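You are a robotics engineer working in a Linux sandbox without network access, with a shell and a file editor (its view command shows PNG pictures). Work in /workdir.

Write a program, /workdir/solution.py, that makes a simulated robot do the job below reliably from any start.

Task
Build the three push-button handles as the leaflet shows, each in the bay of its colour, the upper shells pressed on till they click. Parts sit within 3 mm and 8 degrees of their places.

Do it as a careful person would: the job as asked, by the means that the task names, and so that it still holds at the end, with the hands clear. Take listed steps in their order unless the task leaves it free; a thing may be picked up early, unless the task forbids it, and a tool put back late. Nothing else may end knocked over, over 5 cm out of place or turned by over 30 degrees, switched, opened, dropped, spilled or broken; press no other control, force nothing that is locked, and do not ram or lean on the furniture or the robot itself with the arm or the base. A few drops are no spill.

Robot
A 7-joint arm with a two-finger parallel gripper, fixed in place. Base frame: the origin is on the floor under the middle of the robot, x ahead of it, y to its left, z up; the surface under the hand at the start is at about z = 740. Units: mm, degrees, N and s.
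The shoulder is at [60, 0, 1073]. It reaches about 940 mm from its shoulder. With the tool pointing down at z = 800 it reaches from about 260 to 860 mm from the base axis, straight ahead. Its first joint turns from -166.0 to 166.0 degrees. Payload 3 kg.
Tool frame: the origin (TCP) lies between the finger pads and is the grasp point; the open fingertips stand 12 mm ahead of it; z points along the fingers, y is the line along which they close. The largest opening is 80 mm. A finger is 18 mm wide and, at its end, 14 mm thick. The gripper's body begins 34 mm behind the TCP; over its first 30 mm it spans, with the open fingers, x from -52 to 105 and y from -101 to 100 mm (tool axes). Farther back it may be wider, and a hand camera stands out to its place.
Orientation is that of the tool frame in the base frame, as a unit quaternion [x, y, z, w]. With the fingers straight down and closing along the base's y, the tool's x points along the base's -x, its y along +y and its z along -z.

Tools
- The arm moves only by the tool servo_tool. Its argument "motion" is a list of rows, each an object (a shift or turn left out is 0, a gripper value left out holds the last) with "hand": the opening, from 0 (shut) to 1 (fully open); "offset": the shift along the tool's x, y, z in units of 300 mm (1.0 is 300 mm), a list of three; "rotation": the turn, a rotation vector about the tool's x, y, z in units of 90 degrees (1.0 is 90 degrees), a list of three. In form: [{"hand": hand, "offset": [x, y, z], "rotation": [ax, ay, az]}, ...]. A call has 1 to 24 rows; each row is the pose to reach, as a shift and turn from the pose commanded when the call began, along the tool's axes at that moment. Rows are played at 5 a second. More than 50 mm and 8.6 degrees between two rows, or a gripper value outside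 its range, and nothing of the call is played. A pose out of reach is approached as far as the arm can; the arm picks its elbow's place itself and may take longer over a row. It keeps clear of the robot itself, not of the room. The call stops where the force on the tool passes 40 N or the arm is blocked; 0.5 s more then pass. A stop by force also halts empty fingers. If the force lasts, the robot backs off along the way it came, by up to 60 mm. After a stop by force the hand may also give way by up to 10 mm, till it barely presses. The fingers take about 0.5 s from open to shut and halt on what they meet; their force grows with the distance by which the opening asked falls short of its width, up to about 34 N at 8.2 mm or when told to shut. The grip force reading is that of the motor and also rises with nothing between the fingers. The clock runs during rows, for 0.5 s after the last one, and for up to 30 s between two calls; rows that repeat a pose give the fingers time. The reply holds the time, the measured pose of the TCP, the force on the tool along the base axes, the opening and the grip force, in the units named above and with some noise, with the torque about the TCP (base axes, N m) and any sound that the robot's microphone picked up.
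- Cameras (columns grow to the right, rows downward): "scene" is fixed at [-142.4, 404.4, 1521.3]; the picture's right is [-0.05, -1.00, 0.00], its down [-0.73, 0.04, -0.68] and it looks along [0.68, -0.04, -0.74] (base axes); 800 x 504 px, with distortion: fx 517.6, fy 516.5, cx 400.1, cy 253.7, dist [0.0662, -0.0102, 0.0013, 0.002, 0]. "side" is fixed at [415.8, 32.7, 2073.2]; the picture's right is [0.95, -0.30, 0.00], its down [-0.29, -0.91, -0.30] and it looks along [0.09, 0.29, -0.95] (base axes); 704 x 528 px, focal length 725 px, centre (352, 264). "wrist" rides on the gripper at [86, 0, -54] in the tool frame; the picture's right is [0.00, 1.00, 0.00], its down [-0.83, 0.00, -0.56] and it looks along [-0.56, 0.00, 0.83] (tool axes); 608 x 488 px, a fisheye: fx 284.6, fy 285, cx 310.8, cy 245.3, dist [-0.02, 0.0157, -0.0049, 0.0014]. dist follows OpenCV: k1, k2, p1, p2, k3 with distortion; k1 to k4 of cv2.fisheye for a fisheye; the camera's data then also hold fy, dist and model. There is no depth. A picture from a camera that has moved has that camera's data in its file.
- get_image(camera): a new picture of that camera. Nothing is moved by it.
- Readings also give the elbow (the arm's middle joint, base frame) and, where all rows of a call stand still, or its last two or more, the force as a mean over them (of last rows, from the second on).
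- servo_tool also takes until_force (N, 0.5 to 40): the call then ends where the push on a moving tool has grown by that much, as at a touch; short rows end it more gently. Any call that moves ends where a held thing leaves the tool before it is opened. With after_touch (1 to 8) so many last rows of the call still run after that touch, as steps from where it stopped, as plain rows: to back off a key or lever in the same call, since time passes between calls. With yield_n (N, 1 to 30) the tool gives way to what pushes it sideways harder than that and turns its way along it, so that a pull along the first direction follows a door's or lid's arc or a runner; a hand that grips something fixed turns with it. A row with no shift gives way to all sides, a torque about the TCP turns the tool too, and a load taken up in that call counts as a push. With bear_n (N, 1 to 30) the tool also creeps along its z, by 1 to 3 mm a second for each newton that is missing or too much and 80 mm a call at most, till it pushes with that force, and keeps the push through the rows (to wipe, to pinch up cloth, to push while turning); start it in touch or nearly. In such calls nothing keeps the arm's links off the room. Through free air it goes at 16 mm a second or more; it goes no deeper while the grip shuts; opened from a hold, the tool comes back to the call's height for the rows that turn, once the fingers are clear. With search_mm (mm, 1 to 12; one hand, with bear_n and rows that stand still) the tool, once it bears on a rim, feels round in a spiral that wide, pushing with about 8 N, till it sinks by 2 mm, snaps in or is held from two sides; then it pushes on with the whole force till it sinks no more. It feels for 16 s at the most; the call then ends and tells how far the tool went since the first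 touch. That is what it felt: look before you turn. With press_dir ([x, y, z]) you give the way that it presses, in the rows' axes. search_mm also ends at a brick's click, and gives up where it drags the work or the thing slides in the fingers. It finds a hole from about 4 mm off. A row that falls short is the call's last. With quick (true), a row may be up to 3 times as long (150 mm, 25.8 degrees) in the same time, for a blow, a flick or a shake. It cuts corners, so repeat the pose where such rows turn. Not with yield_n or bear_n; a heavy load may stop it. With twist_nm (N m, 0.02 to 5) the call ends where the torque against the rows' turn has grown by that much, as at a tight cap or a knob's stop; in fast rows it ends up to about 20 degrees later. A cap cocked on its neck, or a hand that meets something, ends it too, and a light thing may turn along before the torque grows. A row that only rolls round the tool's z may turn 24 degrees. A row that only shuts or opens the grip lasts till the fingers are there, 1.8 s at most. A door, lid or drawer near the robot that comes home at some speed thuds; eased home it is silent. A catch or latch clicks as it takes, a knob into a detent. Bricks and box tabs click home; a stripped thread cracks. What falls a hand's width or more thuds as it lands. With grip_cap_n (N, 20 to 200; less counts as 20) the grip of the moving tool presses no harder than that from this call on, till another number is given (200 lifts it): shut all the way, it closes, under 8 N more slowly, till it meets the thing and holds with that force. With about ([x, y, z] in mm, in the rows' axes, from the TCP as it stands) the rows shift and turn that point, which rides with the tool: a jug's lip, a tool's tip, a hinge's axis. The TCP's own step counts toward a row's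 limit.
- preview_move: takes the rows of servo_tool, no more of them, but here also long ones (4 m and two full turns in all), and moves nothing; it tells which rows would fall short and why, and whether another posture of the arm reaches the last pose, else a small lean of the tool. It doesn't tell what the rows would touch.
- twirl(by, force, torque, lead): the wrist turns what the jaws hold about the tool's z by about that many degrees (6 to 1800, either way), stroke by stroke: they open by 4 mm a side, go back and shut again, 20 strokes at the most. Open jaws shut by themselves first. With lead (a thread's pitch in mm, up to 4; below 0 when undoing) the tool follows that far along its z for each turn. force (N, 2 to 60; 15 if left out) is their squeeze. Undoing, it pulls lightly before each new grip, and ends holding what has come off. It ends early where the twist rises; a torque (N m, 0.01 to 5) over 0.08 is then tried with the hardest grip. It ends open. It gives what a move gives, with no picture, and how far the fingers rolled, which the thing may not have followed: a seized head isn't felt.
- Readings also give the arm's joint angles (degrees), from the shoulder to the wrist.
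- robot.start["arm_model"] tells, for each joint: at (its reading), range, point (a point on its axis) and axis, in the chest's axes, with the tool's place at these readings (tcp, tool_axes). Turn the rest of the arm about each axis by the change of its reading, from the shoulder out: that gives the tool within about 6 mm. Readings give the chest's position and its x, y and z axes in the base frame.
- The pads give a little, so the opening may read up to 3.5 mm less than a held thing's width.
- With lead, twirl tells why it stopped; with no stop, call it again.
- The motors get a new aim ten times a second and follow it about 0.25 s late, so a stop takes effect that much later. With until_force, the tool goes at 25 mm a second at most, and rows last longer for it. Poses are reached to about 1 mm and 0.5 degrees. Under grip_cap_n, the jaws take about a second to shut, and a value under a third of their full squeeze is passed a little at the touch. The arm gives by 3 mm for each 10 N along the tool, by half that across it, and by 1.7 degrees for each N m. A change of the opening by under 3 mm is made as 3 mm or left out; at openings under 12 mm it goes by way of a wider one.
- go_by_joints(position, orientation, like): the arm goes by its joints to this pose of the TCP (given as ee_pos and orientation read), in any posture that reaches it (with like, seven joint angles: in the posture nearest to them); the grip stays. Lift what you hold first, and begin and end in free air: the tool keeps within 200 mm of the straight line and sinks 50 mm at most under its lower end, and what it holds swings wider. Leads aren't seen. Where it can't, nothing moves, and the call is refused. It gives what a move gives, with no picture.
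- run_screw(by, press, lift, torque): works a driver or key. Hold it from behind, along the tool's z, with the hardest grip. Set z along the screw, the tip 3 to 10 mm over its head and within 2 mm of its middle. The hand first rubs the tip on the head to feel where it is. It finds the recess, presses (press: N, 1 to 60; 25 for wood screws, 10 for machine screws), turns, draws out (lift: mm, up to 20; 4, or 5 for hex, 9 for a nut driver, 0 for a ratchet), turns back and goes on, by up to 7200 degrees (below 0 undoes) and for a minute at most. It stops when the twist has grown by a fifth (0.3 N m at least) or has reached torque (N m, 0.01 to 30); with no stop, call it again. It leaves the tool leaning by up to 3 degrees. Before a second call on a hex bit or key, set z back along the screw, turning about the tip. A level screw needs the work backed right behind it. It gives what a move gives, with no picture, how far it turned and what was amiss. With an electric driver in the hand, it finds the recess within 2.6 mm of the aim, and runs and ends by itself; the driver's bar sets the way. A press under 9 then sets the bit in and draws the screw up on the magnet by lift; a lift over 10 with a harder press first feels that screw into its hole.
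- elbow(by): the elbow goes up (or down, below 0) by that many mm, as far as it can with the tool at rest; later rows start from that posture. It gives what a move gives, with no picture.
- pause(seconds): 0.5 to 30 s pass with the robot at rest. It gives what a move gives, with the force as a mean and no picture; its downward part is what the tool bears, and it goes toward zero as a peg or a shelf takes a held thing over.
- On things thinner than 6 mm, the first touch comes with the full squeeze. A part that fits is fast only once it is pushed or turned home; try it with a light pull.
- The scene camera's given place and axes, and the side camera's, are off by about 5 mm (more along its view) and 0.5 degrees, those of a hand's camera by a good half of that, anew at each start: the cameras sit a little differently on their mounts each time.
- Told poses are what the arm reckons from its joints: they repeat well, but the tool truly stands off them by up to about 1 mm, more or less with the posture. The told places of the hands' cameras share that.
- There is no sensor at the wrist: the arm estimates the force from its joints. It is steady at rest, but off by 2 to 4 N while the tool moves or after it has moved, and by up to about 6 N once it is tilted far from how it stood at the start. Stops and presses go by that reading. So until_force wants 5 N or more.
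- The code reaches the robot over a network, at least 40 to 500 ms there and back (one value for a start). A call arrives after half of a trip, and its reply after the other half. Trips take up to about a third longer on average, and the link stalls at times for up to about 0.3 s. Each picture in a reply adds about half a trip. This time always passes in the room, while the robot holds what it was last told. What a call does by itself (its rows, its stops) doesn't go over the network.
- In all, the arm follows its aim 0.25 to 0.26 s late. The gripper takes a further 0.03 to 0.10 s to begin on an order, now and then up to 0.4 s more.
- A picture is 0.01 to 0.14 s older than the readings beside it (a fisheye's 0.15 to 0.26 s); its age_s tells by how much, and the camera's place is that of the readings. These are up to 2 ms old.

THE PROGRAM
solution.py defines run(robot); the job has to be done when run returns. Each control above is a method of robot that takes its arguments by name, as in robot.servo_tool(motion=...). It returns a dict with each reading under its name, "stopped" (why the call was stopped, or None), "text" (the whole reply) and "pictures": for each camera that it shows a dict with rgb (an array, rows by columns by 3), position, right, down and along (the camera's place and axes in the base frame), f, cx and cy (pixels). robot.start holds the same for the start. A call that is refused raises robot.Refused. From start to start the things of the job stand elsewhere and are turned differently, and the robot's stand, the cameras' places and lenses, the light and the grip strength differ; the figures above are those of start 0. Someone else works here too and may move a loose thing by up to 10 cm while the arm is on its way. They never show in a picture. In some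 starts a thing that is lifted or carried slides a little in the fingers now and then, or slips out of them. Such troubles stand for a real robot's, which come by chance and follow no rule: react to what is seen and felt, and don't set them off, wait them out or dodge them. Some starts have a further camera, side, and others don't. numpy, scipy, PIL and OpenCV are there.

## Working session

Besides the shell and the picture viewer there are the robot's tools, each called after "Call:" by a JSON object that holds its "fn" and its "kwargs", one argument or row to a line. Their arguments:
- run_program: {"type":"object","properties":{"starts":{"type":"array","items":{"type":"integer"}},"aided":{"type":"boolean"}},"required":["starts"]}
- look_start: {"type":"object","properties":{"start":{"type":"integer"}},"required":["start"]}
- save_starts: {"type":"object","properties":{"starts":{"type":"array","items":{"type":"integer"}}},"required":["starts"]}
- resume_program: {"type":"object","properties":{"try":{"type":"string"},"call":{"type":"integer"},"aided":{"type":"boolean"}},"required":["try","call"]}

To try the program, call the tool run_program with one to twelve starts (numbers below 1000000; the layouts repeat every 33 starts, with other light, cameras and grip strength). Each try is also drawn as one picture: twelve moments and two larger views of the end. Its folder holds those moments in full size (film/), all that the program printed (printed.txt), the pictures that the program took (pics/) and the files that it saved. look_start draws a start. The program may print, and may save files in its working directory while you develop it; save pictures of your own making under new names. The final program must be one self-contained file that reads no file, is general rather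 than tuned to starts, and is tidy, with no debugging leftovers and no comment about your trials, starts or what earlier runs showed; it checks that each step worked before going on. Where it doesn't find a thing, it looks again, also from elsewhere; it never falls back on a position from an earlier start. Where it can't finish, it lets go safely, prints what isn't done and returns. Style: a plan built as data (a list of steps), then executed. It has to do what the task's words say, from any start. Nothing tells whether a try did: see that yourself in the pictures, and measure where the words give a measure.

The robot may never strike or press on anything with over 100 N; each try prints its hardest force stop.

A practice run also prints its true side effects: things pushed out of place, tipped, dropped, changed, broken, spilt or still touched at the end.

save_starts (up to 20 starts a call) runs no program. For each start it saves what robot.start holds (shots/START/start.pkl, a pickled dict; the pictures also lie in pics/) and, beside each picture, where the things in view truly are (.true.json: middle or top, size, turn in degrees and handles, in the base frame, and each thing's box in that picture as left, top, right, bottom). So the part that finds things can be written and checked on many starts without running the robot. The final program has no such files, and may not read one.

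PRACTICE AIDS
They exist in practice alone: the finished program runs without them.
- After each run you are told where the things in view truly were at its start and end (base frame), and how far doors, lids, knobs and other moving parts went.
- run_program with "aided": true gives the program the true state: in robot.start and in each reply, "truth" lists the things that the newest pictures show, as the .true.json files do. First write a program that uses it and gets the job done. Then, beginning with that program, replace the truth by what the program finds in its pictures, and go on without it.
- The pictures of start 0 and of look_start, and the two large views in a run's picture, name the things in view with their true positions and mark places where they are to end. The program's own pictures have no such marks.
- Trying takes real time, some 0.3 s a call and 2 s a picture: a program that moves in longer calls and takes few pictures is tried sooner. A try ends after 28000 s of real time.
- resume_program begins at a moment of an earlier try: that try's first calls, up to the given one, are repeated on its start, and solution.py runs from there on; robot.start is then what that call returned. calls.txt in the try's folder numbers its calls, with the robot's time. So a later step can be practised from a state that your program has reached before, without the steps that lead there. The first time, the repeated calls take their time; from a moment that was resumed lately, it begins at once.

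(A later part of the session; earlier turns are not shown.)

```bash
cd /workdir; cat src/k_grip.py
```

```text
# ---------------------------------------------------------------- ways to hold a part

FACES = {  # the closing axis, the box between two faces, and the area of them that makes a firm hold
    "lower": [(Y, box((-28, 28), (-17, 17), (7.5, 15)), 135)],
    "upper": [(Y, box((-28, 28), (-17, 17), (0, 7.5)), 125)],
    "socket": [(Y, box((-10, 18), (-6, 6), (-6, 6)), 105), (X, box((-18, 18), (-6, 6), (-6, 6)), 130),
               (Y, box((-14, -11), (-9, 9), (-9, 9)), 105)],
    "catch": [(Y, box((-8, 8), (-8, 8), (0, 19)), 105), (Z, box((-8, 8), (-8, 8), (0, 19)), 105),
              (X, box((-8, 8), (-8, 8), (12, 19)), 125), (X, box((-13.4, 8), (-2.8, 2.8), (0, 11.7)), 80)],
    "button": [(Y, box((-2, 2), (-7, 7), (10.5, 18.5)), 28), (Y, box((-2, 2), (-9.5, 9.5), (8, 10.5)), 28)]}
SLANTS = list(itertools.product((0, -12, 12, -24, 24), (0, -15, 15, -28, 28, -40, 40, -52, 52, -63, 63)))
FINGER_TIP = box((-9, 9), (0, 14), (TIP,))


class Pinches:
    """The tool poses, in a part's frame, at which the pads hold it.

    With each go the width held, its worth, and the size of the box between the two faces.
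    """

    def __init__(self, kind):
        found = []
        for axis, slab, enough in FACES[kind.name]:
            low, high = slab.min(0), slab.max(0)
            middle, width = (low + high) / 2, (high - low) @ axis
            patch = box(*[[m] if k else np.arange(a + 0.25, b, 0.5) for a, b, m, k in zip(low, high, middle, axis)])
            wider = kind.skin[np.abs((kind.skin - middle) @ axis) > width / 2 + 0.6] if not kind.is_shell else patch[:0]
            for sign, pitch in itertools.product((1,) if kind.is_round else (1, -1), range(0, 360, 10)):
                T = pose(middle) @ align(Y, axis) @ turn(Z, 90 - 90 * sign) @ turn(Y, pitch)
                face, ledge, body = (apply(inv(T), p) for p in (patch, wider, kind.shape.corners))
                xs = np.arange(-24, 25, 6) if kind.is_shell else np.arange(-12, 13, 3)
                zs = np.arange(math.floor(face[:, 2].min()) - TIP + 3, face[:, 2].max() - TIP + 8)
                across, along = self.under(face, xs, zs, 0)
                area = across @ along.T / 4
                x, z = ((across * face[:, k]) @ along.T / (4 * area + 1e-9) for k in (0, 2))
                off = np.abs(x - apply(inv(T), kind.shape.middle)[0]) + np.abs(x - xs[:, None]) + np.abs(z - zs - 5) / 2
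                worth = np.minimum(area / enough, 1) - 0.008 * off
                across, along = self.under(ledge, xs, zs, 1.8 if kind.is_round else 1.0)
                fine = (worth > 0.2) & (across @ along.T == 0) & (body[:, 2].min() - zs > -30)
                found += [(T @ shift(xs[i], 0, zs[j]), width, worth[i, j], high - low) for i, j in np.argwhere(fine)]
        self.poses, self.widths, self.worth, self.sizes = map(np.array, zip(*found))

    def askew(self, some, closing):
        """Whether fingers that close along these directions, in the pinches' own frames, turn the part off its faces."""
        slant = np.abs(np.einsum("nij,nj->ni", self.poses[some, :3, :3], closing))
        return (slant * self.widths[some, None] > 1.05 * self.sizes[some] * np.abs(closing[:, 1:2])).any(1)

    @staticmethod
    def under(points, xs, zs, margin):
        """Which points lie within the pad's width and within its length, for each shift of the tool."""
        x, z = points[:, 0] - xs[:, None], points[:, 2] - zs[:, None]
        return 1.0 * (np.abs(x) < 9 + margin), 1.0 * ((z < TIP + margin) & (z > -6.5 - margin))


PINCHES = {name: Pinches(kind) for name, kind in KINDS.items()}


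def alike(kind, T):
    """The poses to plan with for a part at T: every spin of a button, a socket with its top face counted as its top."""
    if kind.is_round:
        T = T @ turn(Z, heading(T[2, :3]) if abs(T[2, 2]) < 0.999 else 0)
        return np.array([T @ turn(Z, spin) for spin in range(0, 360, 15)])
    rolls = [T @ turn(X, roll) for roll in range(0, 360 if kind.name == "socket" else 1, 90)]
    return max(rolls, key=lambda rolled: rolled[2, 2])[None]


def breadth(kind, holds):
    """The opening that just lets the whole part through, for tool poses in its frame."""
    y = kind.shape.corners @ holds[:, :3, 1].T - np.einsum("ni,ni->n", holds[:, :3, 3], holds[:, :3, 1])
    return 2 * np.abs(y).max(0, initial=0)


def backed_out(tools, distance):
    """Tool poses moved in the most upward direction in which the open fingers slide off a part."""
    y, moved = tools[..., :3, 1], tools.copy()
    moved[..., :3, 3] += distance * unit(Z - y * y[..., 2:])
    return moved


def fingers_above(relief, tools, gaps, points, radius):
    """How high both fingers stand over everything, for each tool pose with its own opening."""
    out = (tools[:, :3, 1] * gaps[:, None] / 2)[:, None]
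    return np.minimum(relief.above(spread(tools, points) + out, radius).min(1),
                      relief.above(spread(tools, points * (1, -1, 1)) - out, radius).min(1))


def room(arm, relief, tools, shut, opened):
    """From 0 to 1, how much room the arm and the hand have at each pose; -inf where they have none."""
    shut, opened = np.broadcast_to(shut, len(tools)), np.broadcast_to(opened, len(tools))
    live = np.flatnonzero((lean(tools) < 85) & (np.abs(tools[:, 2, 1]) < 0.65) & (opened <= 80))
    spare = arm.kinematics.spare_reach(tools)
    live = live[spare[live] > 0]
    live = live[fingers_above(relief, tools[live], opened[live], FINGER_TIP, 1) > 0.6]
    fine = np.where(spare[live, None] < 30, 8, 1)
    keys = np.round(fine * np.c_[tools[live, :3, 1:3].reshape(-1, 6) * 20, tools[live, :3, 3] / 20])
    _, first, group = np.unique(keys, axis=0, return_index=True, return_inverse=True)
    samples = tools[live[first]]
    live = live[(arm.reaches(relief, samples) & arm.reaches(relief, backed_out(samples, 26)))[group.ravel()]]
    scores = np.full(len(tools), -np.inf)
    for batch in np.array_split(live, len(live) // 500 + 1):
        batch = batch[relief.clears(tools[batch], BODY_SKIN, 4, 3)]
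        T, gaps = tools[batch], opened[batch]
        low = np.minimum(*(fingers_above(relief, T, g, FINGER_SKIN, 1) for g in (shut[batch], gaps)))
        low = np.minimum(low, fingers_above(relief, backed_out(T, 12), gaps, FINGER_SKIN, 1))
        score = 0.3 * ramp(low, 0.6, 1.8) + 0.2 * relief.clears(T, BODY_SKIN, 12, 8)
        score += sum(0.25 * (fingers_above(relief, T, gaps, FINGER_SKIN, radius) > 0.6) for radius in (2, 4))
        scores[batch] = np.where(low > 0.6, score, -np.inf)
    return scores - 0.012 * lean(tools) - 0.03 * np.maximum(lean(tools) - 35, 0) - 0.5 * ramp(spare, 10, 0)


def seatings(arm, relief, kind, seat, holds, widths):
    """For each way of holding a part, the best of the like poses of its seat and how well the hand fits there."""
    seats = alike(kind, seat)[::2 if kind.is_round else 1]
    tools = (seats[:, None] @ holds).reshape(-1, 4, 4)
    widths, opened = (np.tile(w, len(seats)) for w in (widths, breadth(kind, holds) + 4))
    scores = (room(arm, relief, tools, widths, opened) - 0.1 * np.abs(tools[:, :3, 0] @ seat[:3, 1])).reshape(len(seats), -1)
    return seats[scores.argmax(0)], scores.max(0)


def layings(kind, holds):
    """For each way of holding a part, the tool's best pose over a bare top for letting it go, and its merit.

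    The more upright the part comes to lie, the better.
    """
    rests = np.concatenate([rest @ alike(kind, np.eye(4)) for rest in kind.rests])[:, 2, :3]
    overturned = np.arccos(np.clip(rests[:, 2], -1, 1)) / (np.pi / 2)
    settles = {"lower": 70, "upper": 70, "socket": 45, "catch": 28, "button": 24}[kind.name]
    best, tools = np.full(len(holds), -np.inf), np.tile(np.eye(4), (len(holds), 1, 1))
    for pitch in range(-80, 81, 5):
        tool = turn(Y, pitch) @ DOWN
        ups = holds[:, :3, :3] @ tool[2, :3]
        height = np.einsum("ni,ni->n", holds[:, :3, 3], ups) - (kind.shape.corners @ ups.T).min(0)
        angles = np.degrees(np.arccos(np.clip(ups @ rests.T, -1, 1)))
        hand = min(apply(tool, FINGER_TIP)[:, 2].min() - 0.9, apply(tool, BODY_SKIN)[:, 2].min() - 4)
        fall = np.maximum(-hand - height, 0)
        merit = (-6 * overturned - angles / 20 - 8 * (angles > settles)).max(1) - 0.01 * abs(pitch) - 0.6 * fall
        better = merit > best
        best[better], tools[better] = merit[better], tool
        tools[better, 2, 3] = (height + fall)[better]
    return tools, best


class Grasp:
    """A tool pose for taking a part, with the opening before and the width after; direct: it can go to its seat so."""

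    def __init__(self, tool, hold, opening, width, direct, firm):
        self.tool, self.hold, self.opening, self.width, self.direct, self.firm = tool, hold, opening, width, direct, firm


def staleness(part, tools):
    """For each tool pose, about how often the like of it has been tried on a part."""
    count = np.zeros(len(tools))
    for tried in part.tried:
        turned = 3 - np.abs(np.einsum("nij,ij->nj", tools[:, :3, :3], tried[:3, :3])).sum(1)
        count += np.exp(-turned / 0.15 - np.sum((tools[:, :3, 3] - tried[:3, 3]) ** 2, 1) / 6 ** 2)
    return count


def candidates(arm, relief, part, slants, least, stride):
    """The grasps of a part that there is room for, as arrays: tool poses, numbers of the pinches, openings, scores.

    slants: turns of the hand away from a square hold, sideways and about the vertical, which the part follows as the
    fingers close; least, stride: try only each so-manieth of the pinches that are worth this much.
    """
    kind, pinches, found = part.kind, PINCHES[part.kind.name], []
    some, poses = np.flatnonzero(pinches.worth > least)[::stride], alike(kind, part.pose)
    square, some = (poses[:, None] @ pinches.poses[some]).reshape(-1, 4, 4), np.tile(some, len(poses))
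    pivots = spread(square, 7 * Z[None])[:, 0]
    for roll, yaw in slants:
        tools = turn(Z, yaw) @ square @ turn(X, roll)
        tools[:, :3, 3] = pivots - 7 * tools[:, :3, 2]
        askew = pinches.askew(some, np.einsum("nji,nj->ni", square[:, :3, :3], tools[:, :3, 1]))
        worth = pinches.worth[some] - math.hypot(roll, yaw) / 40 - askew
        keep = (lean(tools) < 85) & (arm.kinematics.spare_reach(tools) > 0)
        keep &= ~askew | (stride == 1 and not kind.is_shell)
        found.append((tools[keep], some[keep], worth[keep], breadth(kind, inv(part.pose) @ tools[keep]) + 4))
    tools, holds, worth, wide = map(np.concatenate, zip(*found))
    widths = pinches.widths[holds]
    opening = np.maximum(wide, widths + 10)
    score = room(arm, relief, tools, widths, opening)
    if score.max(initial=0) < 0.5:
        tight = room(arm, relief, tools, widths, wide) - 0.3
        opening, score = np.where(tight > score, wide, opening), np.maximum(score, tight)
    score += 3 * worth + 0.15 * likeness(tools, arm.at) - staleness(part, tools)
    usable = np.isfinite(score)
    return tools[usable], holds[usable], opening[usable], score[usable]


def choose_grasp(arm, relief, part, seat):
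    """The best way to take a part for its seat or, failing that, for laying it down elsewhere; None if there is none."""
    kind, pinches, found = part.kind, PINCHES[part.kind.name], []
    for slants, least, stride in ((SLANTS[:1], 0.2, 1), (SLANTS[1:], 0.45, 5), (SLANTS[1:], 0.2, 1)):
        firm = len(slants) == 1
        if found and (stride == 1 or lean(found[0][1].tool) < 25):
            break
        tools, holds, opening, score = candidates(arm, relief, part, slants, least, stride)
        some, which = np.unique(holds, return_inverse=True)
        for direct in (True, False)[0 if firm and seat is not None else 1:] if len(some) else ():
            if direct:
                after = seatings(arm, relief, kind, seat, pinches.poses[some], pinches.widths[some])[1]
                after[pinches.worth[some] < 0.42] = -np.inf
            else:
                after = layings(kind, pinches.poses[some])[1]
            total = score + after[which]
            k = total.argmax()
            grasp = Grasp(tools[k], pinches.poses[holds[k]], opening[k], pinches.widths[holds[k]], direct, firm)
            if direct and np.isfinite(total[k]):
                return grasp
            found += [] if direct else [(total[k], grasp)]
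    return max(found, key=lambda option: option[0])[1] if found else None


# ---------------------------------------------------------------- ways to slide a part that can't be taken where it lies

SHUT_PADS = box((-9, 9), (-14, 14), (-2, TIP))
POINTINGS = np.array([turn(Z, yaw) @ turn(Y, pitch) @ DOWN
                      for yaw in range(0, 360, 30) for pitch in (0, -15, 15, -30, 30)])


def slides(arm, relief, part):
    """The level shifts that bring a part into the open without a step up, with their merits, the best first."""
    kind, body, found = part.kind, apply(part.pose, part.kind.skin), []
    flat = nearest_rest(kind, part.pose)[2]
    for far, angle in itertools.product((30, 50, 75), range(0, 360, 20)):
        move = apply(turn(Z, angle), far * X)
        if relief.above(body + np.linspace(0 * move, move, 16)[:, None]).min() > min(relief.above(body).min(), 0) - 1.5:
            moved = pose(move) @ flat
            moved[2, 3] -= relief.above(apply(moved, kind.skin)).min()
            sole = (body + move) * (1, 1, 0) + (body[:, 2].min() + 3) * Z
            reach = np.linalg.norm((part.middle + move - arm.kinematics.shoulder)[:2])
            merit = (relief.above(sole, 20) > 0).mean() - far / 400 - ramp(reach, 780, 880)
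            for slants, worth in ((SLANTS[:1], 1), (SLANTS[3:7], 0.5)):
                if len(candidates(arm, relief, Part(kind, None, moved), slants, 0.8, 25)[0]):
                    merit += worth
                    break
            found.append((merit, move))
    return sorted(found, key=lambda option: -option[0])


def pushes(relief, part, move):
    """Tool poses from which the shut fingers push a part along from behind, and how squarely each one does."""
    body, ahead = apply(part.pose, part.kind.skin) - part.middle, unit(move)
    left, hands, found = np.cross(Z, ahead), turn(Z, heading(move)) @ POINTINGS, []
    pads = spread(hands, SHUT_PADS)
    for aside in (0, -14, 14) if part.kind.is_shell else (0,):
        lane = body[np.abs(body @ left - aside) < 18]
        rear, tools = (lane @ ahead).min(), hands.copy()
        tools[:, :3, 3] = part.middle + np.outer(rear - 3 - (pads @ ahead).max(1), ahead)
        tools[:, :3, 3] += np.outer(aside - TIP * hands[:, :3, 2] @ left, left)
        tips = spread(tools, SHUT_PADS) + np.linspace(0 * move, move, 12)[:, None, None]
        tools[:, 2, 3] += 2.5 - relief.above(tips, 2).min((0, 2))
        overlap = part.middle[2] + lane[lane @ ahead < rear + 8, 2].max() - tools[:, 2, 3] - pads[..., 2].min(1)
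        square = np.abs(unit(hands[:, :2, 1]) @ np.c_[ahead, left][:2]).max(1)
        found.append((tools, np.where(overlap > 4, 3 * (square - 1) - abs(aside) / 40 + ramp(overlap, 4, 10), -np.inf)))
    return map(np.concatenate, zip(*found))


def drags(part):
    """Tool poses at which the shut fingers bear on top of a part."""
    body = apply(part.pose, part.kind.skin)
    top = np.r_[part.middle[:2], body[np.linalg.norm((body - part.middle)[:, :2], axis=1) < 10, 2].max()]
    return np.array([pose(top) @ hand @ shift(9 * np.sign(hand[2, 0].round(3)), 0, -TIP) for hand in POINTINGS])


def choose_slide(arm, relief, part):
    """A tool pose, its shift, and whether it pushes the part from behind or else bears on it; None if there is none."""
    crowded, best = relief.plus(part.pieces), (-np.inf, None)
    for (merit, move), behind in itertools.product(slides(arm, relief, part)[:14], (True, False)):
        tools, score = pushes(relief, part, move) if behind else (drags(part), -1.5 - (part.kind.name == "lower"))
        score = score + room(arm, crowded if behind else relief, tools, 0, 0) + 0.1 * likeness(tools, arm.at)
        score += room(arm, relief, pose(move) @ tools, 0, 0) / 2 + room(arm, relief, pose(move / 2) @ tools, 0, 0) / 2
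        score += 2 * merit - 1.5 * staleness(part, tools)
        if score.max() > best[0]:
            best = (score.max(), (tools[score.argmax()], move, behind))
    return best[1]
```

```bash
cd /workdir; cat src/l_scout.py
```

```text
# ---------------------------------------------------------------- looking round the bench


def looking(yaw, pitch, slant, distance):
    """The tool pose whose camera sees the origin from a distance, along a line slanted from the vertical."""
    axes = turn(Z, yaw) @ turn(Y, -pitch) @ DOWN
    sight = apply(turn(Z, yaw) @ turn(Y, -slant), -Z)
    return pose(-distance * sight - apply(axes, CAMERA)) @ axes


CLOSE_LOOKS = np.array([looking(yaw, pitch, slant, distance) for yaw in range(0, 360, 30) for distance in (110, 140, 190)
                        for pitch, slant in ((0, 0), (0, 20), (0, 38), (20, 20), (20, 45), (-20, 0), (32, 50))])
TURNED_LOOKS = [looking(yaw, pitch, slant, 170) for yaw, pitch, slant in (
    (-80, -15, 10), (-80, 20, 42), (0, 20, 42), (80, 20, 42), (80, -15, 10), (165, 0, 30))]
HIDES = {"lower": (), "socket": ("lower",), "catch": ("lower",), "button": ("lower", "catch"),
         "upper": ("lower", "socket", "catch", "button")}
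SURVEY = [(x, y, -PLATE) for k, x in enumerate((-270, -120, 20)) for y in (300, 150, 0, -150, -290)[::(-1) ** k]]


class Scout:
    """Finds the jig, the boards and the parts, and keeps track of them."""

    def __init__(self, arm):
        self.arm = arm
        self.jig = self.leaflet = self.ground = None
        self.boards, self.parts, self.misleading = [], [], []

    def set_jig(self, T):
        self.jig = pose(T[:3, 3]) @ turn(Z, heading(T[:3, 0]))
        furniture = [apply(self.jig, piece) for piece in FURNITURE] + JIG.placed(self.jig)
        furniture += [piece for shape, T in self.boards for piece in shape.placed(T)]
        leaflet = (self.jig @ shift(135, 0, -PLATE), tent(450)) if self.leaflet is None else (self.leaflet, tent(215))
        furniture += [apply(T, ends.reshape(-1, 3)) for T, ends in (leaflet, (self.jig @ OTHER_LEAFLET, tent(215)))]
        self.ground = Relief(self.jig).plus(furniture)

    def relief(self, *without):
        return self.ground.plus(piece for part in self.parts if part not in without for piece in part.pieces)

    def blanket(self):
        """The relief with room left for parts that may lie anywhere."""
        return self.relief().plus([apply(self.jig, box(*TABLE, (-PLATE, 26)))])

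    def look(self, relief, tools):
        """A picture from the first of these poses that the hand can get to; None if there is none."""
        for tool in tools:
            if self.arm.reaches(relief, tool[None])[0]:
                try:
                    self.arm.travel(relief, tool)
                    return self.arm.picture()
                except NoWay:
                    pass
        return None

    def look_at(self, point, eyes=(), near=None):
        """A close picture of a point from a direction unlike those of these eyes; near: a pose to keep the hand like."""
        relief, tools, near = self.blanket(), pose(point) @ CLOSE_LOOKS, self.arm.at if near is None else near
        sights = spread(tools, CAMERA[None])[:, 0] - point
        score = room(self.arm, relief, tools, self.arm.gap, self.arm.gap) - np.linalg.norm(sights, axis=1) / 60
        score += 0.3 * likeness(tools, near) + 2 * unit(sights)[:, 2] * (len(eyes) < 2)
        for eye in eyes:
            score += 3 * ramp(np.linalg.norm(unit(sights) - unit(eye - point), axis=1), 0, 0.65)
        view = self.look(relief, [tools[k] for k in np.argsort(-score)[:12] if np.isfinite(score[k])])
        if view is None:
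            raise NoWay("no place to look from")
        return view

    def jig_sightings(self):
        """Rough poses of the jig from the fixed cameras, from the hand's camera and from new pictures."""
        robot = self.arm.robot
        for fresh in (False, True):
            for camera in sorted(robot.start["pictures"]):
                picture = (robot.get_image(camera=camera) if fresh else robot.start)["pictures"][camera]
                score, T = spot_jig_in(View(picture))
                if score > 0.55:
                    yield T
            for angle in (40, 0, 80, -40):
                tool = turn(Z, angle) @ shift(400, 0, TABLE_LEVEL + 340) @ DOWN
                if fresh and self.arm.line(tool):
                    score, T = spot_jig_in(self.arm.picture())
                    if score > 0.55:
                        yield T

    def find_jig(self):
        """Find the jig, and learn from it how the hand's camera sits and which colour cast it has."""
        self.arm.mount, self.arm.cast = None, (0, 0)
        for rough in self.jig_sightings():
            self.set_jig(rough)
            view = self.look(self.blanket(), [self.jig @ looking(yaw, 0, 20, 230) for yaw in (0, 60, -60)])
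            score, T = spot_jig_in(view) if view else (0, None)
            if score < 0.55:
                continue
            self.set_jig(adjust([view], JIG, T, (10, 8, 6, 4, 3, 2), (30, 30, 1), (0.1, 0.1, 10), slack=0.01)[0])
            relief = self.blanket()
            views = [view] + [v for v in (self.look(relief, [self.jig @ tool]) for tool in TURNED_LOOKS) if v]
            mount, T = calibrate(views, self.jig)
            if len(views) > 3 and agreement(views, JIG, T) > 0.45:
                self.set_jig(T)
                plate = apply(T, grid(np.arange(-36, 57, 4), np.arange(-92, 93, 4)).reshape(-1, 3))
                self.arm.mount = mount
                self.arm.cast = np.median(np.vstack([v.tint(v.project(plate)) for v in views]), 0)
                return
        raise Stuck("the jig is not to be seen")

    def pictures_of(self, places, height):
        relief, views = self.blanket(), []
        for place in places:
            ways = ((0, 0, 0), (0, 15, 8), (40, 0, 15), (-40, 0, 15), (0, 20, 25), (0, 20, 40))
            views.append(self.look(relief, [self.jig @ pose(place) @ looking(*way, height) for way in ways]))
        return [view for view in views if view]

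    def survey(self):
        """Look over the whole bench and note the boards and all loose parts anew."""
        views = self.pictures_of(SURVEY, 175)
        self.boards, self.leaflet = find_boards(views, self.jig), find_leaflet(views, self.jig)
        self.set_jig(self.jig)
        self.parts = [part for part in self.parts if part.bay]
        for y in BAY_Y.values():
            views += self.look_round(apply(self.jig, (0, y, 10)), count=1)
        self.search(views)

    def feel_height(self):
        """Touch a bare place of the jig's plate, and correct the camera's height by what is felt."""
        arm, relief = self.arm, self.relief()
        spots = [self.jig @ shift(0, y, TIP) @ turn(Z, yaw) @ DOWN for y in (0, 31, -31, 62, -62) for yaw in (0, 180)]
        arm.set_gap(0, 0)
        for tool in spots:
            free = relief.clears(tool[None], finger_points(0), 2, -0.1)[0] and relief.clears(tool[None], BODY_SKIN, 4, 4)[0]
            view = self.look(relief, [shift(0, 0, 36) @ tool]) if free else None
            if view:
                tool = self.register(view) @ tool
                touched = (not arm.line(shift(0, 0, 5) @ tool, 6, until_force=8)
                           or not arm.line(shift(0, 0, -7) @ tool, 1, until_force=6))
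                error = arm.at[2, 3] - tool[2, 3]
                arm.rise(40)
                if touched and abs(error) < 4:
                    arm.mount = pose(error * view.pose[2, :3]) @ arm.mount
                    self.boards = [(shape, shift(0, 0, error) @ T) for shape, T in self.boards]
                    self.leaflet = shift(0, 0, error) @ self.leaflet
                    self.set_jig(shift(0, 0, error) @ self.jig)
                    for part in self.parts:
                        part.pose = shift(0, 0, error) @ part.pose
                    return

    def missing(self, colour):
        """The shells of a colour, or the small parts if colour is None, that are not all accounted for."""
        known = [part.kind for part in self.parts if part.colour == colour]
        return [kind for kind in (SHELLS if colour else INNARDS) if known.count(kind) < (1 if colour else 3)]

    def complete(self):
        return not any(self.missing(colour) for colour in COLOURS + (None,))

    def search(self, views, centre=None, radius=np.inf):
        """Find the missing parts in these views, with a closer look where they leave doubt."""
        evidence = [Evidence(view, self, self.parts) for view in views]

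        def note(sighting):
            self.parts.append(Part(sighting.kind, sighting.colour, sighting.true_pose))
            for e in evidence:
                e.explain(self.parts[-1])

        for colour in COLOURS + (None,):
            tried, doubtful = [], []
            while self.missing(colour) and len(tried) < (4 if colour else 18 if centre is None else 6):
                places = [p for _, p in peaks(evidence, self.ground, colour, tried)
                          if centre is None or np.linalg.norm(p - centre) < radius]
                if not places:
                    break
                tried.append(places[0])
                near = best_views(evidence, places[0], 4)
                if near:
                    kinds = self.missing(colour) if colour else INNARDS
                    sighting = identify(kinds, colour, near, places[0], self.levels(places[0]), 11)
                    if sighting.clear and all(np.linalg.norm(p - places[0]) > 20 for p in self.misleading):
                        note(sighting)
                    else:
                        doubtful.append(sighting)
            reserve = []
            for sighting in sorted(doubtful, key=lambda s: -s.promise)[:8 if centre is None else 3]:
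                closer = self.look_round(sighting.middle) if self.missing(colour) and self.is_new(sighting) else []
                if closer:
                    sighting = self.sight(self.missing(colour) if colour else INNARDS, colour, closer, sighting.middle, 10)
                    if sighting.fair and sighting.edges > 0.52:
                        note(sighting)
                    elif sighting.fair:
                        reserve.append(sighting)
            for sighting in sorted(reserve, key=lambda s: -s.promise):
                if sighting.kind in self.missing(colour) and self.is_new(sighting):
                    note(sighting)

    def is_new(self, sighting):
        return all(np.linalg.norm(part.middle - sighting.middle) > 9 for part in self.parts)

    def look_round(self, point, views=(), count=2):
        """These views of a point, made up to a number with close ones from other sides as far as there are any."""
        views = list(views)
        try:
            while len(views) < count:
                views.append(self.look_at(point, [view.eye for view in views]))
        except NoWay:
            pass
        return views

    def levels(self, point, part=None):
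        """The heights at which a part near a point may rest, the floors of the seated lower shells included."""
        levels = levels_near(self.relief(*(other for other in self.parts if other is part or not other.bay)), point)
        for lower in (self.seated(KINDS["lower"], bay) for bay in COLOURS):
            if lower and lower.kind.shape.distance(apply(inv(lower.pose), point[None]) * (1, 1, 0) + 12 * Z)[0] < 0:
                return [lower.pose[2, 3] + z for z in (4, 10, 15, 21)]
        return levels

    def sight(self, kinds, colour, views, point, radius, part=None):
        """What some close views show near a point; part: the one that is expected there."""
        others = [other for other in self.parts if other is not part]
        evidence = [Evidence(view, self, others) for view in views]
        return identify(kinds, colour, evidence, point, self.levels(point, part), radius, [part.pose] if part else ())

    def confirm(self, part, views, radius=8):
        """Correct a loose part's pose from close views; if it is not there, look for it and raise Stuck."""
        sighting = self.sight([part.kind], part.colour, views, part.middle, radius, part)
        if not sighting.fair:
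            self.misleading.append(part.middle)
            self.lose(part, part.middle)
            raise Stuck("the part is not where it was expected")
        part.pose = sighting.true_pose

    def lose(self, part, point):
        """Forget where a part was and look for it: round a point, then in the bays, then everywhere."""
        self.parts = [other for other in self.parts if other is not part]
        x, y, _ = apply(inv(self.jig), point)
        around = [(np.clip(x + dx, -330, 90), np.clip(y + dy, -340, 320), -PLATE)
                  for dx, dy in ((-70, -65), (-70, 65), (40, 65), (40, -65))]
        self.search(self.pictures_of(around, 165), point, 170)
        for middle in (apply(self.jig, (0, y, 12)) for y in BAY_Y.values()):
            if not self.complete() and np.linalg.norm(middle - point) < 130:
                self.search(self.look_round(middle), middle, 55)
        if not self.complete():
            self.survey()

    def register(self, view, held=()):
        """The shift and turn by which the jig is seen to stand off its place from this posture of the arm."""
        blockers = [(part.kind.shape, part.pose) for part in self.parts if np.linalg.norm(part.middle - self.jig[:3, 3]) < 170]
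        T = adjust([view], JIG, self.jig, (5, 4, 3, 2, 2), 1.5, 0.2, blockers + list(held), 0.01)[0]
        return T @ inv(self.jig)

    def seated(self, kind, bay):
        return next((part for part in self.parts if part.kind is kind and part.bay == bay), None)

    def seat(self, kind, bay):
        """The pose that a part has in its bay, going by the parts that are there already."""
        lower, catch = self.seated(KINDS["lower"], bay), self.seated(KINDS["catch"], bay)
        T = self.jig @ shift(0, BAY_Y[bay], 0)
        if lower and kind.name != "lower":
            T = pose((lower.pose - T)[:3, 3] * (0.6, 0.6, 0)) @ T
        T = T @ kind.seat
        if catch and kind.name == "button":
            T = pose((catch.pose - T)[:3, 3] * (0.8, 0.8, 0)) @ T
        return T

    def lead_in(self, kind, bay):
        """A shift from a part's seat that it keeps on its way down, and the height at which it gives it up.

        So the catch's nose passes the socket's end, and the upper shell's hole goes over the button.
        """
        button = self.seated(KINDS["button"], bay)
        if kind.name == "catch":
            return [(2.2 * self.jig[:3, 0], 13.0)]
        if kind.name == "upper" and button:
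            return [((button.middle - apply(self.seat(kind, bay), (12, 0, 0))) * (0.8, 0.8, 0), 3.5)]
        return []

    def measure(self, part, views):
        """Likely poses of a part that should sit in its bay, each with how well the views bear it out."""
        shape = part.kind.shape
        blockers = [(JIG, self.jig)] + [
            (other.kind.shape.screen if other.kind.name == "lower" else other.kind.shape, other.pose)
            for other in self.parts if other.bay and other is not part]
        fits = [adjust(views, shape, shift(0, 0, z) @ part.pose, reaches, mm, degrees, blockers, 0.2)[0] for z in (0, 2)
                for reaches, mm, degrees in (((5, 4, 3, 2, 2), 2, 4), ((3, 3, 2, 2, 2), 1, 1.5))]
        return [(T, agreement(views, shape, T, blockers)) for T in fits]

    def sits(self, part, views):
        """Whether the views show a part in its seat; if so, its pose is corrected by them."""
        kind = part.kind
        fits = self.measure(part, [view.within(self.register(view)) for view in views])
        seat = self.jig @ shift(0, BAY_Y[part.bay], 0) @ kind.seat
        proud, enough = 2.0 if kind.name == "upper" else 0.0, max(0.39, max(seen for _, seen in fits) - 0.04)
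        for T, seen in sorted(fits, key=lambda fit: -fit[1]):
            off = apply(T, kind.shape.middle) - apply(seat, kind.shape.middle)
            in_place = np.linalg.norm(off[:2]) < 2.8 and -2.8 < off[2] < 2.5 + proud and mismatch(kind, T, seat)[1] < 6.5
            if in_place and seen >= enough:
                part.pose = pose(off * (1, 1, 0)) @ seat
                return True
        return False

    def proves_seated(self, part, views):
        """Whether a part shows in its seat in these views or in further pairs of them, which are added to the list."""
        for count in (len(views), len(views) + 2, len(views) + 4):
            views[:] = self.look_round(part.middle, views, count)
            if self.sits(part, views[-2:]):
                return True
        return False

    def inspect(self, bay, views=()):
        """Check from two sides the parts that show in a bay; one that doesn't sit right counts as loose again."""
        parts = [part for part in (self.seated(kind, bay) for kind in reversed(KINDS.values())) if part]
        hidden = {name for part in parts for name in HIDES[part.kind.name]}
        parts = [part for part in parts if part.kind.name not in hidden]
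        views = self.look_round(np.mean([part.middle for part in parts], 0), views) if parts else []
        for part in parts:
            if not self.proves_seated(part, views):
                part.bay = None
                self.confirm(part, views[-3:])
                raise Stuck(f"the {part.kind.name} does not sit right")
```

```bash
cd /workdir; cat src/m_job.py
```

```text
# ---------------------------------------------------------------- handling the parts

LIFT = 36.0


class Builder:
    """Takes the parts and puts them into their bays."""

    def __init__(self, robot):
        self.arm = Arm(robot)
        self.scout = Scout(self.arm)
        self.part = self.hold = self.width = None
        self.clicked = set()

    def over(self, grasp):
        """The pose in free air from which the hand sets out for a grasp."""
        relief, points = self.scout.relief(), finger_points(grasp.opening)
        for height in (26, 34, 44, 56):
            tool = backed_out(grasp.tool, height)
            if relief.clears(tool[None], points, 6, 8)[0]:
                break
        return tool

    def aim(self, part, seat):
        """Look at a part from close by until a grasp is settled on, and end above it; None if there is no grasp."""
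        arm, scout = self.arm, self.scout
        grasp = choose_grasp(arm, scout.relief(part), part, seat)
        eyes, near = ([apply(self.over(grasp), CAMERA)], grasp.tool) if grasp else ([], None)
        views = [scout.look_at(part.middle, eyes, near)]
        for _ in range(3):
            if grasp:
                arm.set_gap(grasp.opening)
            view = scout.look(scout.relief(), [self.over(grasp)]) if grasp else None
            views.append(view or scout.look_at(part.middle, [view.eye for view in views]))
            scout.confirm(part, views[-3:])
            grasp = choose_grasp(arm, scout.relief(part), part, seat)
            if grasp is None or (view and np.all(np.less(apart(self.over(grasp), arm.at), (20, 22)))):
                return grasp
        arm.set_gap(grasp.opening)
        arm.travel(scout.relief(), self.over(grasp))
        return grasp

    def take(self, part, grasp):
        """Close the fingers on a part and lift it."""
        arm, start = self.arm, self.over(grasp)
        part.tried.append(grasp.tool)
        arm.line(start, gap=grasp.opening)
        if arm.line(backed_out(grasp.tool, 12), 6, until_force=8):
            arm.line(grasp.tool, 3, until_force=8)
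        if apart(arm.at, grasp.tool)[0] > 2.5:
            arm.line(start, 12)
            raise Stuck("the fingers met something beside the part")
        arm.set_gap(grasp.width + 3, grasp.width - 2, 0, 0)
        widths = (grasp.width, grasp.width + 1.5) if grasp.firm else (PINCHES[part.kind.name].widths.min(), grasp.opening)
        if not widths[0] - 5 < arm.gap < widths[1]:
            arm.set_gap(grasp.opening, grasp.opening)
            arm.line(start, 12)
            raise Stuck("the fingers did not close on the part as planned")
        off = apply(inv(grasp.tool), arm.at[:3, 3])
        self.part, self.hold, self.width = part, grasp.hold @ shift(off[0], 0, off[2]), min(arm.gap, grasp.width)
        if not grasp.firm and arm.gap > grasp.width + 4:
            askew = ramp(arm.gap, grasp.width, max(grasp.opening - 6, grasp.width + 4))
            change = inv(self.hold) @ inv(part.pose) @ arm.at
            self.hold = self.hold @ twist(askew * np.r_[change[:3, 3], rotvec(change)])
        self.scout.parts.remove(part)
        arm.rise(LIFT)
        self.check_grip()

    @property
    def holding(self):
        return self.part is not None and self.arm.gap > self.width - 5.5

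    def check_grip(self):
        """If the part has left the fingers, look for it and raise Stuck."""
        if self.part and not self.holding:
            part, point = self.let_go(), np.r_[self.arm.at[:2, 3], TABLE_LEVEL + 10]
            self.arm.rise(30)
            self.arm.set_gap(40)
            self.scout.lose(part, point)
            raise Stuck("the part slipped out of the fingers")

    def let_go(self):
        """Note that the fingers no longer hold their part."""
        part, self.part = self.part, None
        part.pose = self.arm.at @ inv(self.hold)
        self.scout.parts.append(part)
        return part

    def carry(self, goal):
        load = apply(inv(self.hold), self.part.kind.skin[::3])
        try:
            self.arm.travel(self.scout.relief(), goal, np.vstack([load, load - 6 * goal[2, :3]]))
        finally:
            self.check_grip()

    def see_hold(self, view):
        """Correct from a picture how the part sits between the pads, where it may have slid; tells if it could."""
        shape, views, down = self.part.kind.shape, [view.within(view.tool)], -view.tool[2, :3]
        fits = []
        for slide in (0, 2.5, 5, 7.5, 10):
            T = adjust(views, shape, pose(slide * down) @ inv(self.hold), (5, 4, 3, 2, 2),
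                       (0.7, 0.7, 1.0 if slide else 0.6), (0.5, 1.5, 0.5), slack=0.01)[0]
            fits.append((agreement(views, shape, T) - 0.06 * (slide > 0), T))
        seen, T = max(fits, key=lambda fit: fit[0])
        if seen > 0.35:
            self.hold = inv(T)
        return seen > 0.35

    def release(self, opening):
        opening = max(opening, self.arm.gap + 6)
        self.arm.set_gap(self.arm.gap + 3, opening, opening)
        part = self.let_go()
        self.arm.rise(LIFT)
        return part

    def lay_down(self):
        """Lay the held part on a free place in easy reach, as nearly upright as the hand can turn it."""
        arm, scout, kind = self.arm, self.scout, self.part.kind
        relief, tool = scout.relief(), layings(kind, self.hold[None])[0][0]
        tool = pose(-apply(tool @ inv(self.hold), kind.shape.middle) * (1, 1, 0)) @ tool
        spots = grid(np.arange(-320, 131, 15), np.arange(-285, 286, 15), -PLATE).reshape(-1, 3)
        free = np.minimum(relief.free_radius(spots) - kind.shape.radius, 55)
        spots = apply(scout.jig, spots)
        reach = np.linalg.norm((spots - arm.kinematics.shoulder)[:, :2], axis=1)
        merit = free / 10 - np.linalg.norm(spots - arm.at[:3, 3], axis=1) / 150 - np.maximum(np.abs(reach - 530) - 70, 0) / 25
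        best = np.argsort(-merit)[:40:2]
        tools = np.array([pose(spots[k]) @ turn(Z, yaw) @ tool for k in best for yaw in range(0, 360, 30)])
        opening = min(max(breadth(kind, self.hold[None])[0], arm.gap) + 12, 80)
        score = room(arm, relief, shift(0, 0, 1) @ tools, arm.gap, opening) + np.repeat(merit[best], 12)
        score += 0.1 * likeness(tools, arm.at)
        for goal in tools[[k for k in np.argsort(-score)[:60:5] if np.isfinite(score[k])]]:
            try:
                self.carry(shift(0, 0, LIFT) @ goal)
                break
            except NoWay:
                pass
        else:
            raise Stuck("no free place to lay a part down")
        if arm.line(shift(0, 0, 12) @ goal, 6, until_force=8):
            arm.line(shift(0, 0, -1) @ goal, 2, until_force=6)
        self.check_grip()
        part = self.release(opening)
        levelled = nearest_rest(kind, part.pose)[2]
        part.pose = shift(0, 0, spots[0, 2] - apply(levelled, kind.shape.corners)[:, 2].min()) @ levelled

    def sink(self, goal, stages):
        """Lower the hand to a goal, feeling for the way where the part meets a rim; tells whether it got there.

        stages: shifts from the goal, each with the height down to which it is kept.
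        """
        arm, near = self.arm, 2.3 if self.part.kind.name in ("socket", "upper") else 4.0

        def height():
            return arm.at[2, 3] - goal[2, 3]

        for aside, level in stages:
            for attempt in range(4):
                if height() < max(level + 1, near) or not self.holding:
                    break
                if attempt == 3:
                    return False
                aim = pose(aside) @ goal
                arm.line(shift(0, 0, height() + 0.3) @ aim, 2, until_force=6)
                arm.line(shift(0, 0, level) @ aim, 2, until_force=6)
                if height() >= max(level + 1, near) and self.holding:
                    arm.feel_round(3 if attempt < 2 else 4.5)
        return True

    def insert(self, bay):
        """Bring the held part over its bay, lower it into its seat, let go and check that it sits."""
        arm, scout, kind = self.arm, self.scout, self.part.kind
        relief = scout.relief()
        seat = seatings(arm, relief, kind, scout.seat(kind, bay), self.hold[None], np.array([self.width]))[0][0]
        depth = -relief.above(apply(seat, kind.skin), 2).min()
        stages = scout.lead_in(kind, bay) + [(np.zeros(3), -1.5)]
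        arrived = False
        for _ in range(2):
            self.carry(shift(0, 0, depth + 14) @ seat @ self.hold)
            view = arm.picture()
            self.check_grip()
            if not self.see_hold(view):
                break
            goal = scout.register(view, [(kind.shape, view.tool @ inv(self.hold))]) @ seat @ self.hold
            arm.line(pose(stages[0][0] + (depth + 3) * Z) @ goal, 6, until_force=8)
            arrived = self.sink(goal, stages)
            if arrived:
                break
            arm.rise(depth + 10 - (arm.at - goal)[2, 3])
        if not arrived:
            self.lay_down()
            scout.inspect(bay)
            raise Stuck("the part would not go in")
        part = self.release(breadth(kind, self.hold[None])[0] + 5)
        part.bay, part.pose = bay, seat
        scout.inspect(bay, [arm.picture()])

    def move_off(self, part):
        """Take a part and lay it on a free place."""
        grasp = self.aim(part, None)
        if grasp is None:
            return self.make_room(part)
        self.take(part, grasp)
        self.lay_down()

    def slide(self, part, tool, move, behind):
        """Push a part along with the shut fingers, or bear on it and draw it along."""
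        arm = self.arm
        part.tried.append(tool)
        arm.set_gap(0, 0)
        arm.travel(self.scout.relief(), shift(0, 0, 26) @ tool)
        if arm.line(shift(0, 0, 12 if behind else 6) @ tool, 6, until_force=7):
            arm.line(shift(0, 0, 0 if behind else -8) @ tool, 2, until_force=6)
        start = arm.at
        if not behind:
            arm.bear(move, 7)
        elif apart(start, tool)[0] < 2:
            arm.line(pose(move + 4 * unit(move)) @ tool, 3, until_force=8)
            arm.line(pose(-3 * unit(move)) @ arm.aim)
        part.pose = pose((arm.at - start)[:3, 3] * (0.85, 0.85, 0)) @ part.pose
        arm.rise(LIFT)
        self.scout.confirm(part, self.scout.look_round(part.middle), 22)

    def make_room(self, part):
        """Move off a loose part that keeps the fingers from this one, or else slide this one into the open."""
        arm, scout = self.arm, self.scout
        others = [other for other in scout.parts if other is not part and not other.bay and np.linalg.norm(
            other.middle - part.middle) < other.kind.shape.radius + part.kind.shape.radius + 45]
        others.sort(key=lambda other: np.linalg.norm(other.middle - part.middle))
        if others and choose_grasp(arm, scout.relief(part, *others), part, None):
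            others.sort(key=lambda other: choose_grasp(arm, scout.relief(part, other), part, None) is None)
            for other in others:
                grasp = choose_grasp(arm, scout.relief(other), other, None) and self.aim(other, None)
                if grasp:
                    self.take(other, grasp)
                    return self.lay_down()
        way = choose_slide(arm, scout.relief(part), part)
        if way is None:
            raise Stuck("there is no way to take the part")
        self.slide(part, *way)

    def in_the_way(self, bays, but=None):
        """The topmost loose part that lies in these bays or in the fingers' room beside them; None if none does."""
        back = inv(self.scout.jig)
        parts = [part for part in self.scout.parts if not part.bay and part is not but and any(
            (np.abs(apply(back @ part.pose, part.kind.skin)[:, :2] - (0, BAY_Y[bay])) < (48, 44)).all(1).any()
            for bay in bays)]
        return max(parts, key=lambda part: part.middle[2], default=None)

    def recover(self):
        """Get the hand into free air and empty."""
        for _ in range(3):
            try:
                if self.arm.at[2, 3] < TABLE_LEVEL + 90:
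                    self.arm.rise(30)
                self.check_grip()
                if self.part:
                    self.lay_down()
                return
            except Stuck as why:
                print(f"while getting the hand free: {why}")
        if self.part:
            self.arm.line(shift(0, 0, TABLE_LEVEL - self.arm.at[2, 3]) @ self.arm.aim, 5, until_force=6)
            self.release(self.arm.gap + 12)

    # ------------------------------------------------------------ the steps of the plan

    def find_jig(self):
        self.scout.find_jig()

    def find_parts(self):
        self.scout.survey()

    def feel_height(self):
        self.scout.feel_height()

    def clear_jig(self):
        for _ in range(12):
            if not self.in_the_way(COLOURS):
                return
            self.move_off(self.in_the_way(COLOURS))
        raise Stuck("parts still lie on the jig")

    def fit(self, name, bay):
        """Put a part of this kind into a bay, after any part before it that is not in its seat."""
        scout, kind = self.scout, KINDS[name]
        for earlier in list(KINDS)[:list(KINDS).index(name)][-1:]:
            self.fit(earlier, bay)
        for _ in range(8):
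            if scout.seated(kind, bay):
                return
            loose = [part for part in scout.parts if part.kind is kind and not part.bay and part.colour in (None, bay)]
            if not loose:
                scout.survey()
                raise Stuck("the part is not to be seen")
            part = min(loose, key=lambda part: np.linalg.norm(part.middle - self.arm.at[:3, 3]))
            if self.in_the_way([bay], part):
                self.move_off(self.in_the_way([bay], part))
                continue
            grasp = self.aim(part, scout.seat(kind, bay))
            if grasp is None:
                self.make_room(part)
                continue
            self.take(part, grasp)
            if grasp.direct:
                self.insert(bay)
            else:
                self.lay_down()
        if not scout.seated(kind, bay):
            raise Stuck("the part could not be brought to lie so that it can be put in")

    def check(self, bay):
        """See that all that goes inside a handle sits right before it is shut."""
        self.fit("button", bay)
        self.scout.inspect(bay)

    def press(self, bay):
        """Put a handle's upper shell on and press it with the shut fingers, beside the button, till it clicks."""
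        arm, scout, kind = self.arm, self.scout, KINDS["upper"]
        clicks = arm.clicks
        self.fit("upper", bay)
        for x, force in ((-7, 27), (-7, 34), (-22, 32)):
            relief, top = scout.relief(), scout.seat(kind, bay) @ shift(x, 0, 15 + TIP)
            tools = np.array([top @ turn(Z, yaw) @ DOWN for yaw in (0, 180)])
            tool = tools[np.where(arm.reaches(relief, tools), likeness(tools, arm.at), -9).argmax()]
            arm.travel(relief, shift(0, 0, 18) @ tool)
            arm.set_gap(0, 0)
            arm.line(shift(0, 0, 8) @ tool, 4, until_force=7)
            low = not arm.reading["stopped"] and arm.line(shift(0, 0, 4) @ tool, 2, until_force=7)
            if low:
                arm.line(shift(0, 0, -20) @ tool, 1.1, until_force=force)
            arm.line(shift(0, 0, 30) @ tool, 12)
            if arm.clicks > clicks:
                self.clicked.add(bay)
                return
        upper = scout.seated(kind, bay)
        upper.bay = None
        self.move_off(upper)
        scout.inspect(bay)
        raise Stuck("the shell would not click home")

    def look_over(self):
        """See that each handle that has clicked is whole and in its bay."""
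        for bay in sorted(self.clicked):
            upper = self.scout.seated(KINDS["upper"], bay)
            if not self.scout.proves_seated(upper, self.scout.look_round(upper.middle)):
                print(f"the {bay} handle has clicked but does not look right")

    def park(self):
        self.arm.rise(90)
        self.arm.set_gap(80)


# ---------------------------------------------------------------- the plan

TRIES, PATIENCE = 10, 45  # tries for one step; mishaps in all, after which each step gets one try
PLAN = [("find the jig", Builder.find_jig, ()),
        ("find the parts", Builder.find_parts, ()),
        ("feel the height of the jig", Builder.feel_height, ()),
        ("clear the jig", Builder.clear_jig, ())]
PLAN += [(f"fit the {name} in the {bay} bay", Builder.fit, (name, bay))
         for name in ("lower", "socket", "catch", "button") for bay in COLOURS]
PLAN += [(f"check the {bay} bay", Builder.check, (bay,)) for bay in COLOURS]
PLAN += [(f"put on and press the {bay} upper shell", Builder.press, (bay,)) for bay in COLOURS]
PLAN += [("look the handles over", Builder.look_over, ()),
         ("take the hand away", Builder.park, ())]


def run(robot):
    builder, mishaps = Builder(robot), 0
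    for name, action, arguments in PLAN:
        for attempt in range(TRIES if mishaps < PATIENCE else 1):
            try:
                if attempt % 3 == 2 and builder.scout.parts:
                    builder.find_parts()
                action(builder, *arguments)
                break
            except (Stuck, robot.Refused) as why:
                print(f"{name}: {why}")
                mishaps += 1
                builder.recover()
        else:
            print(f"gave up: {name}")
            if builder.arm.mount is None:
                break
    for bay in COLOURS:
        print(f"the {bay} handle is {'done' if bay in builder.clicked else 'NOT done'}")
```

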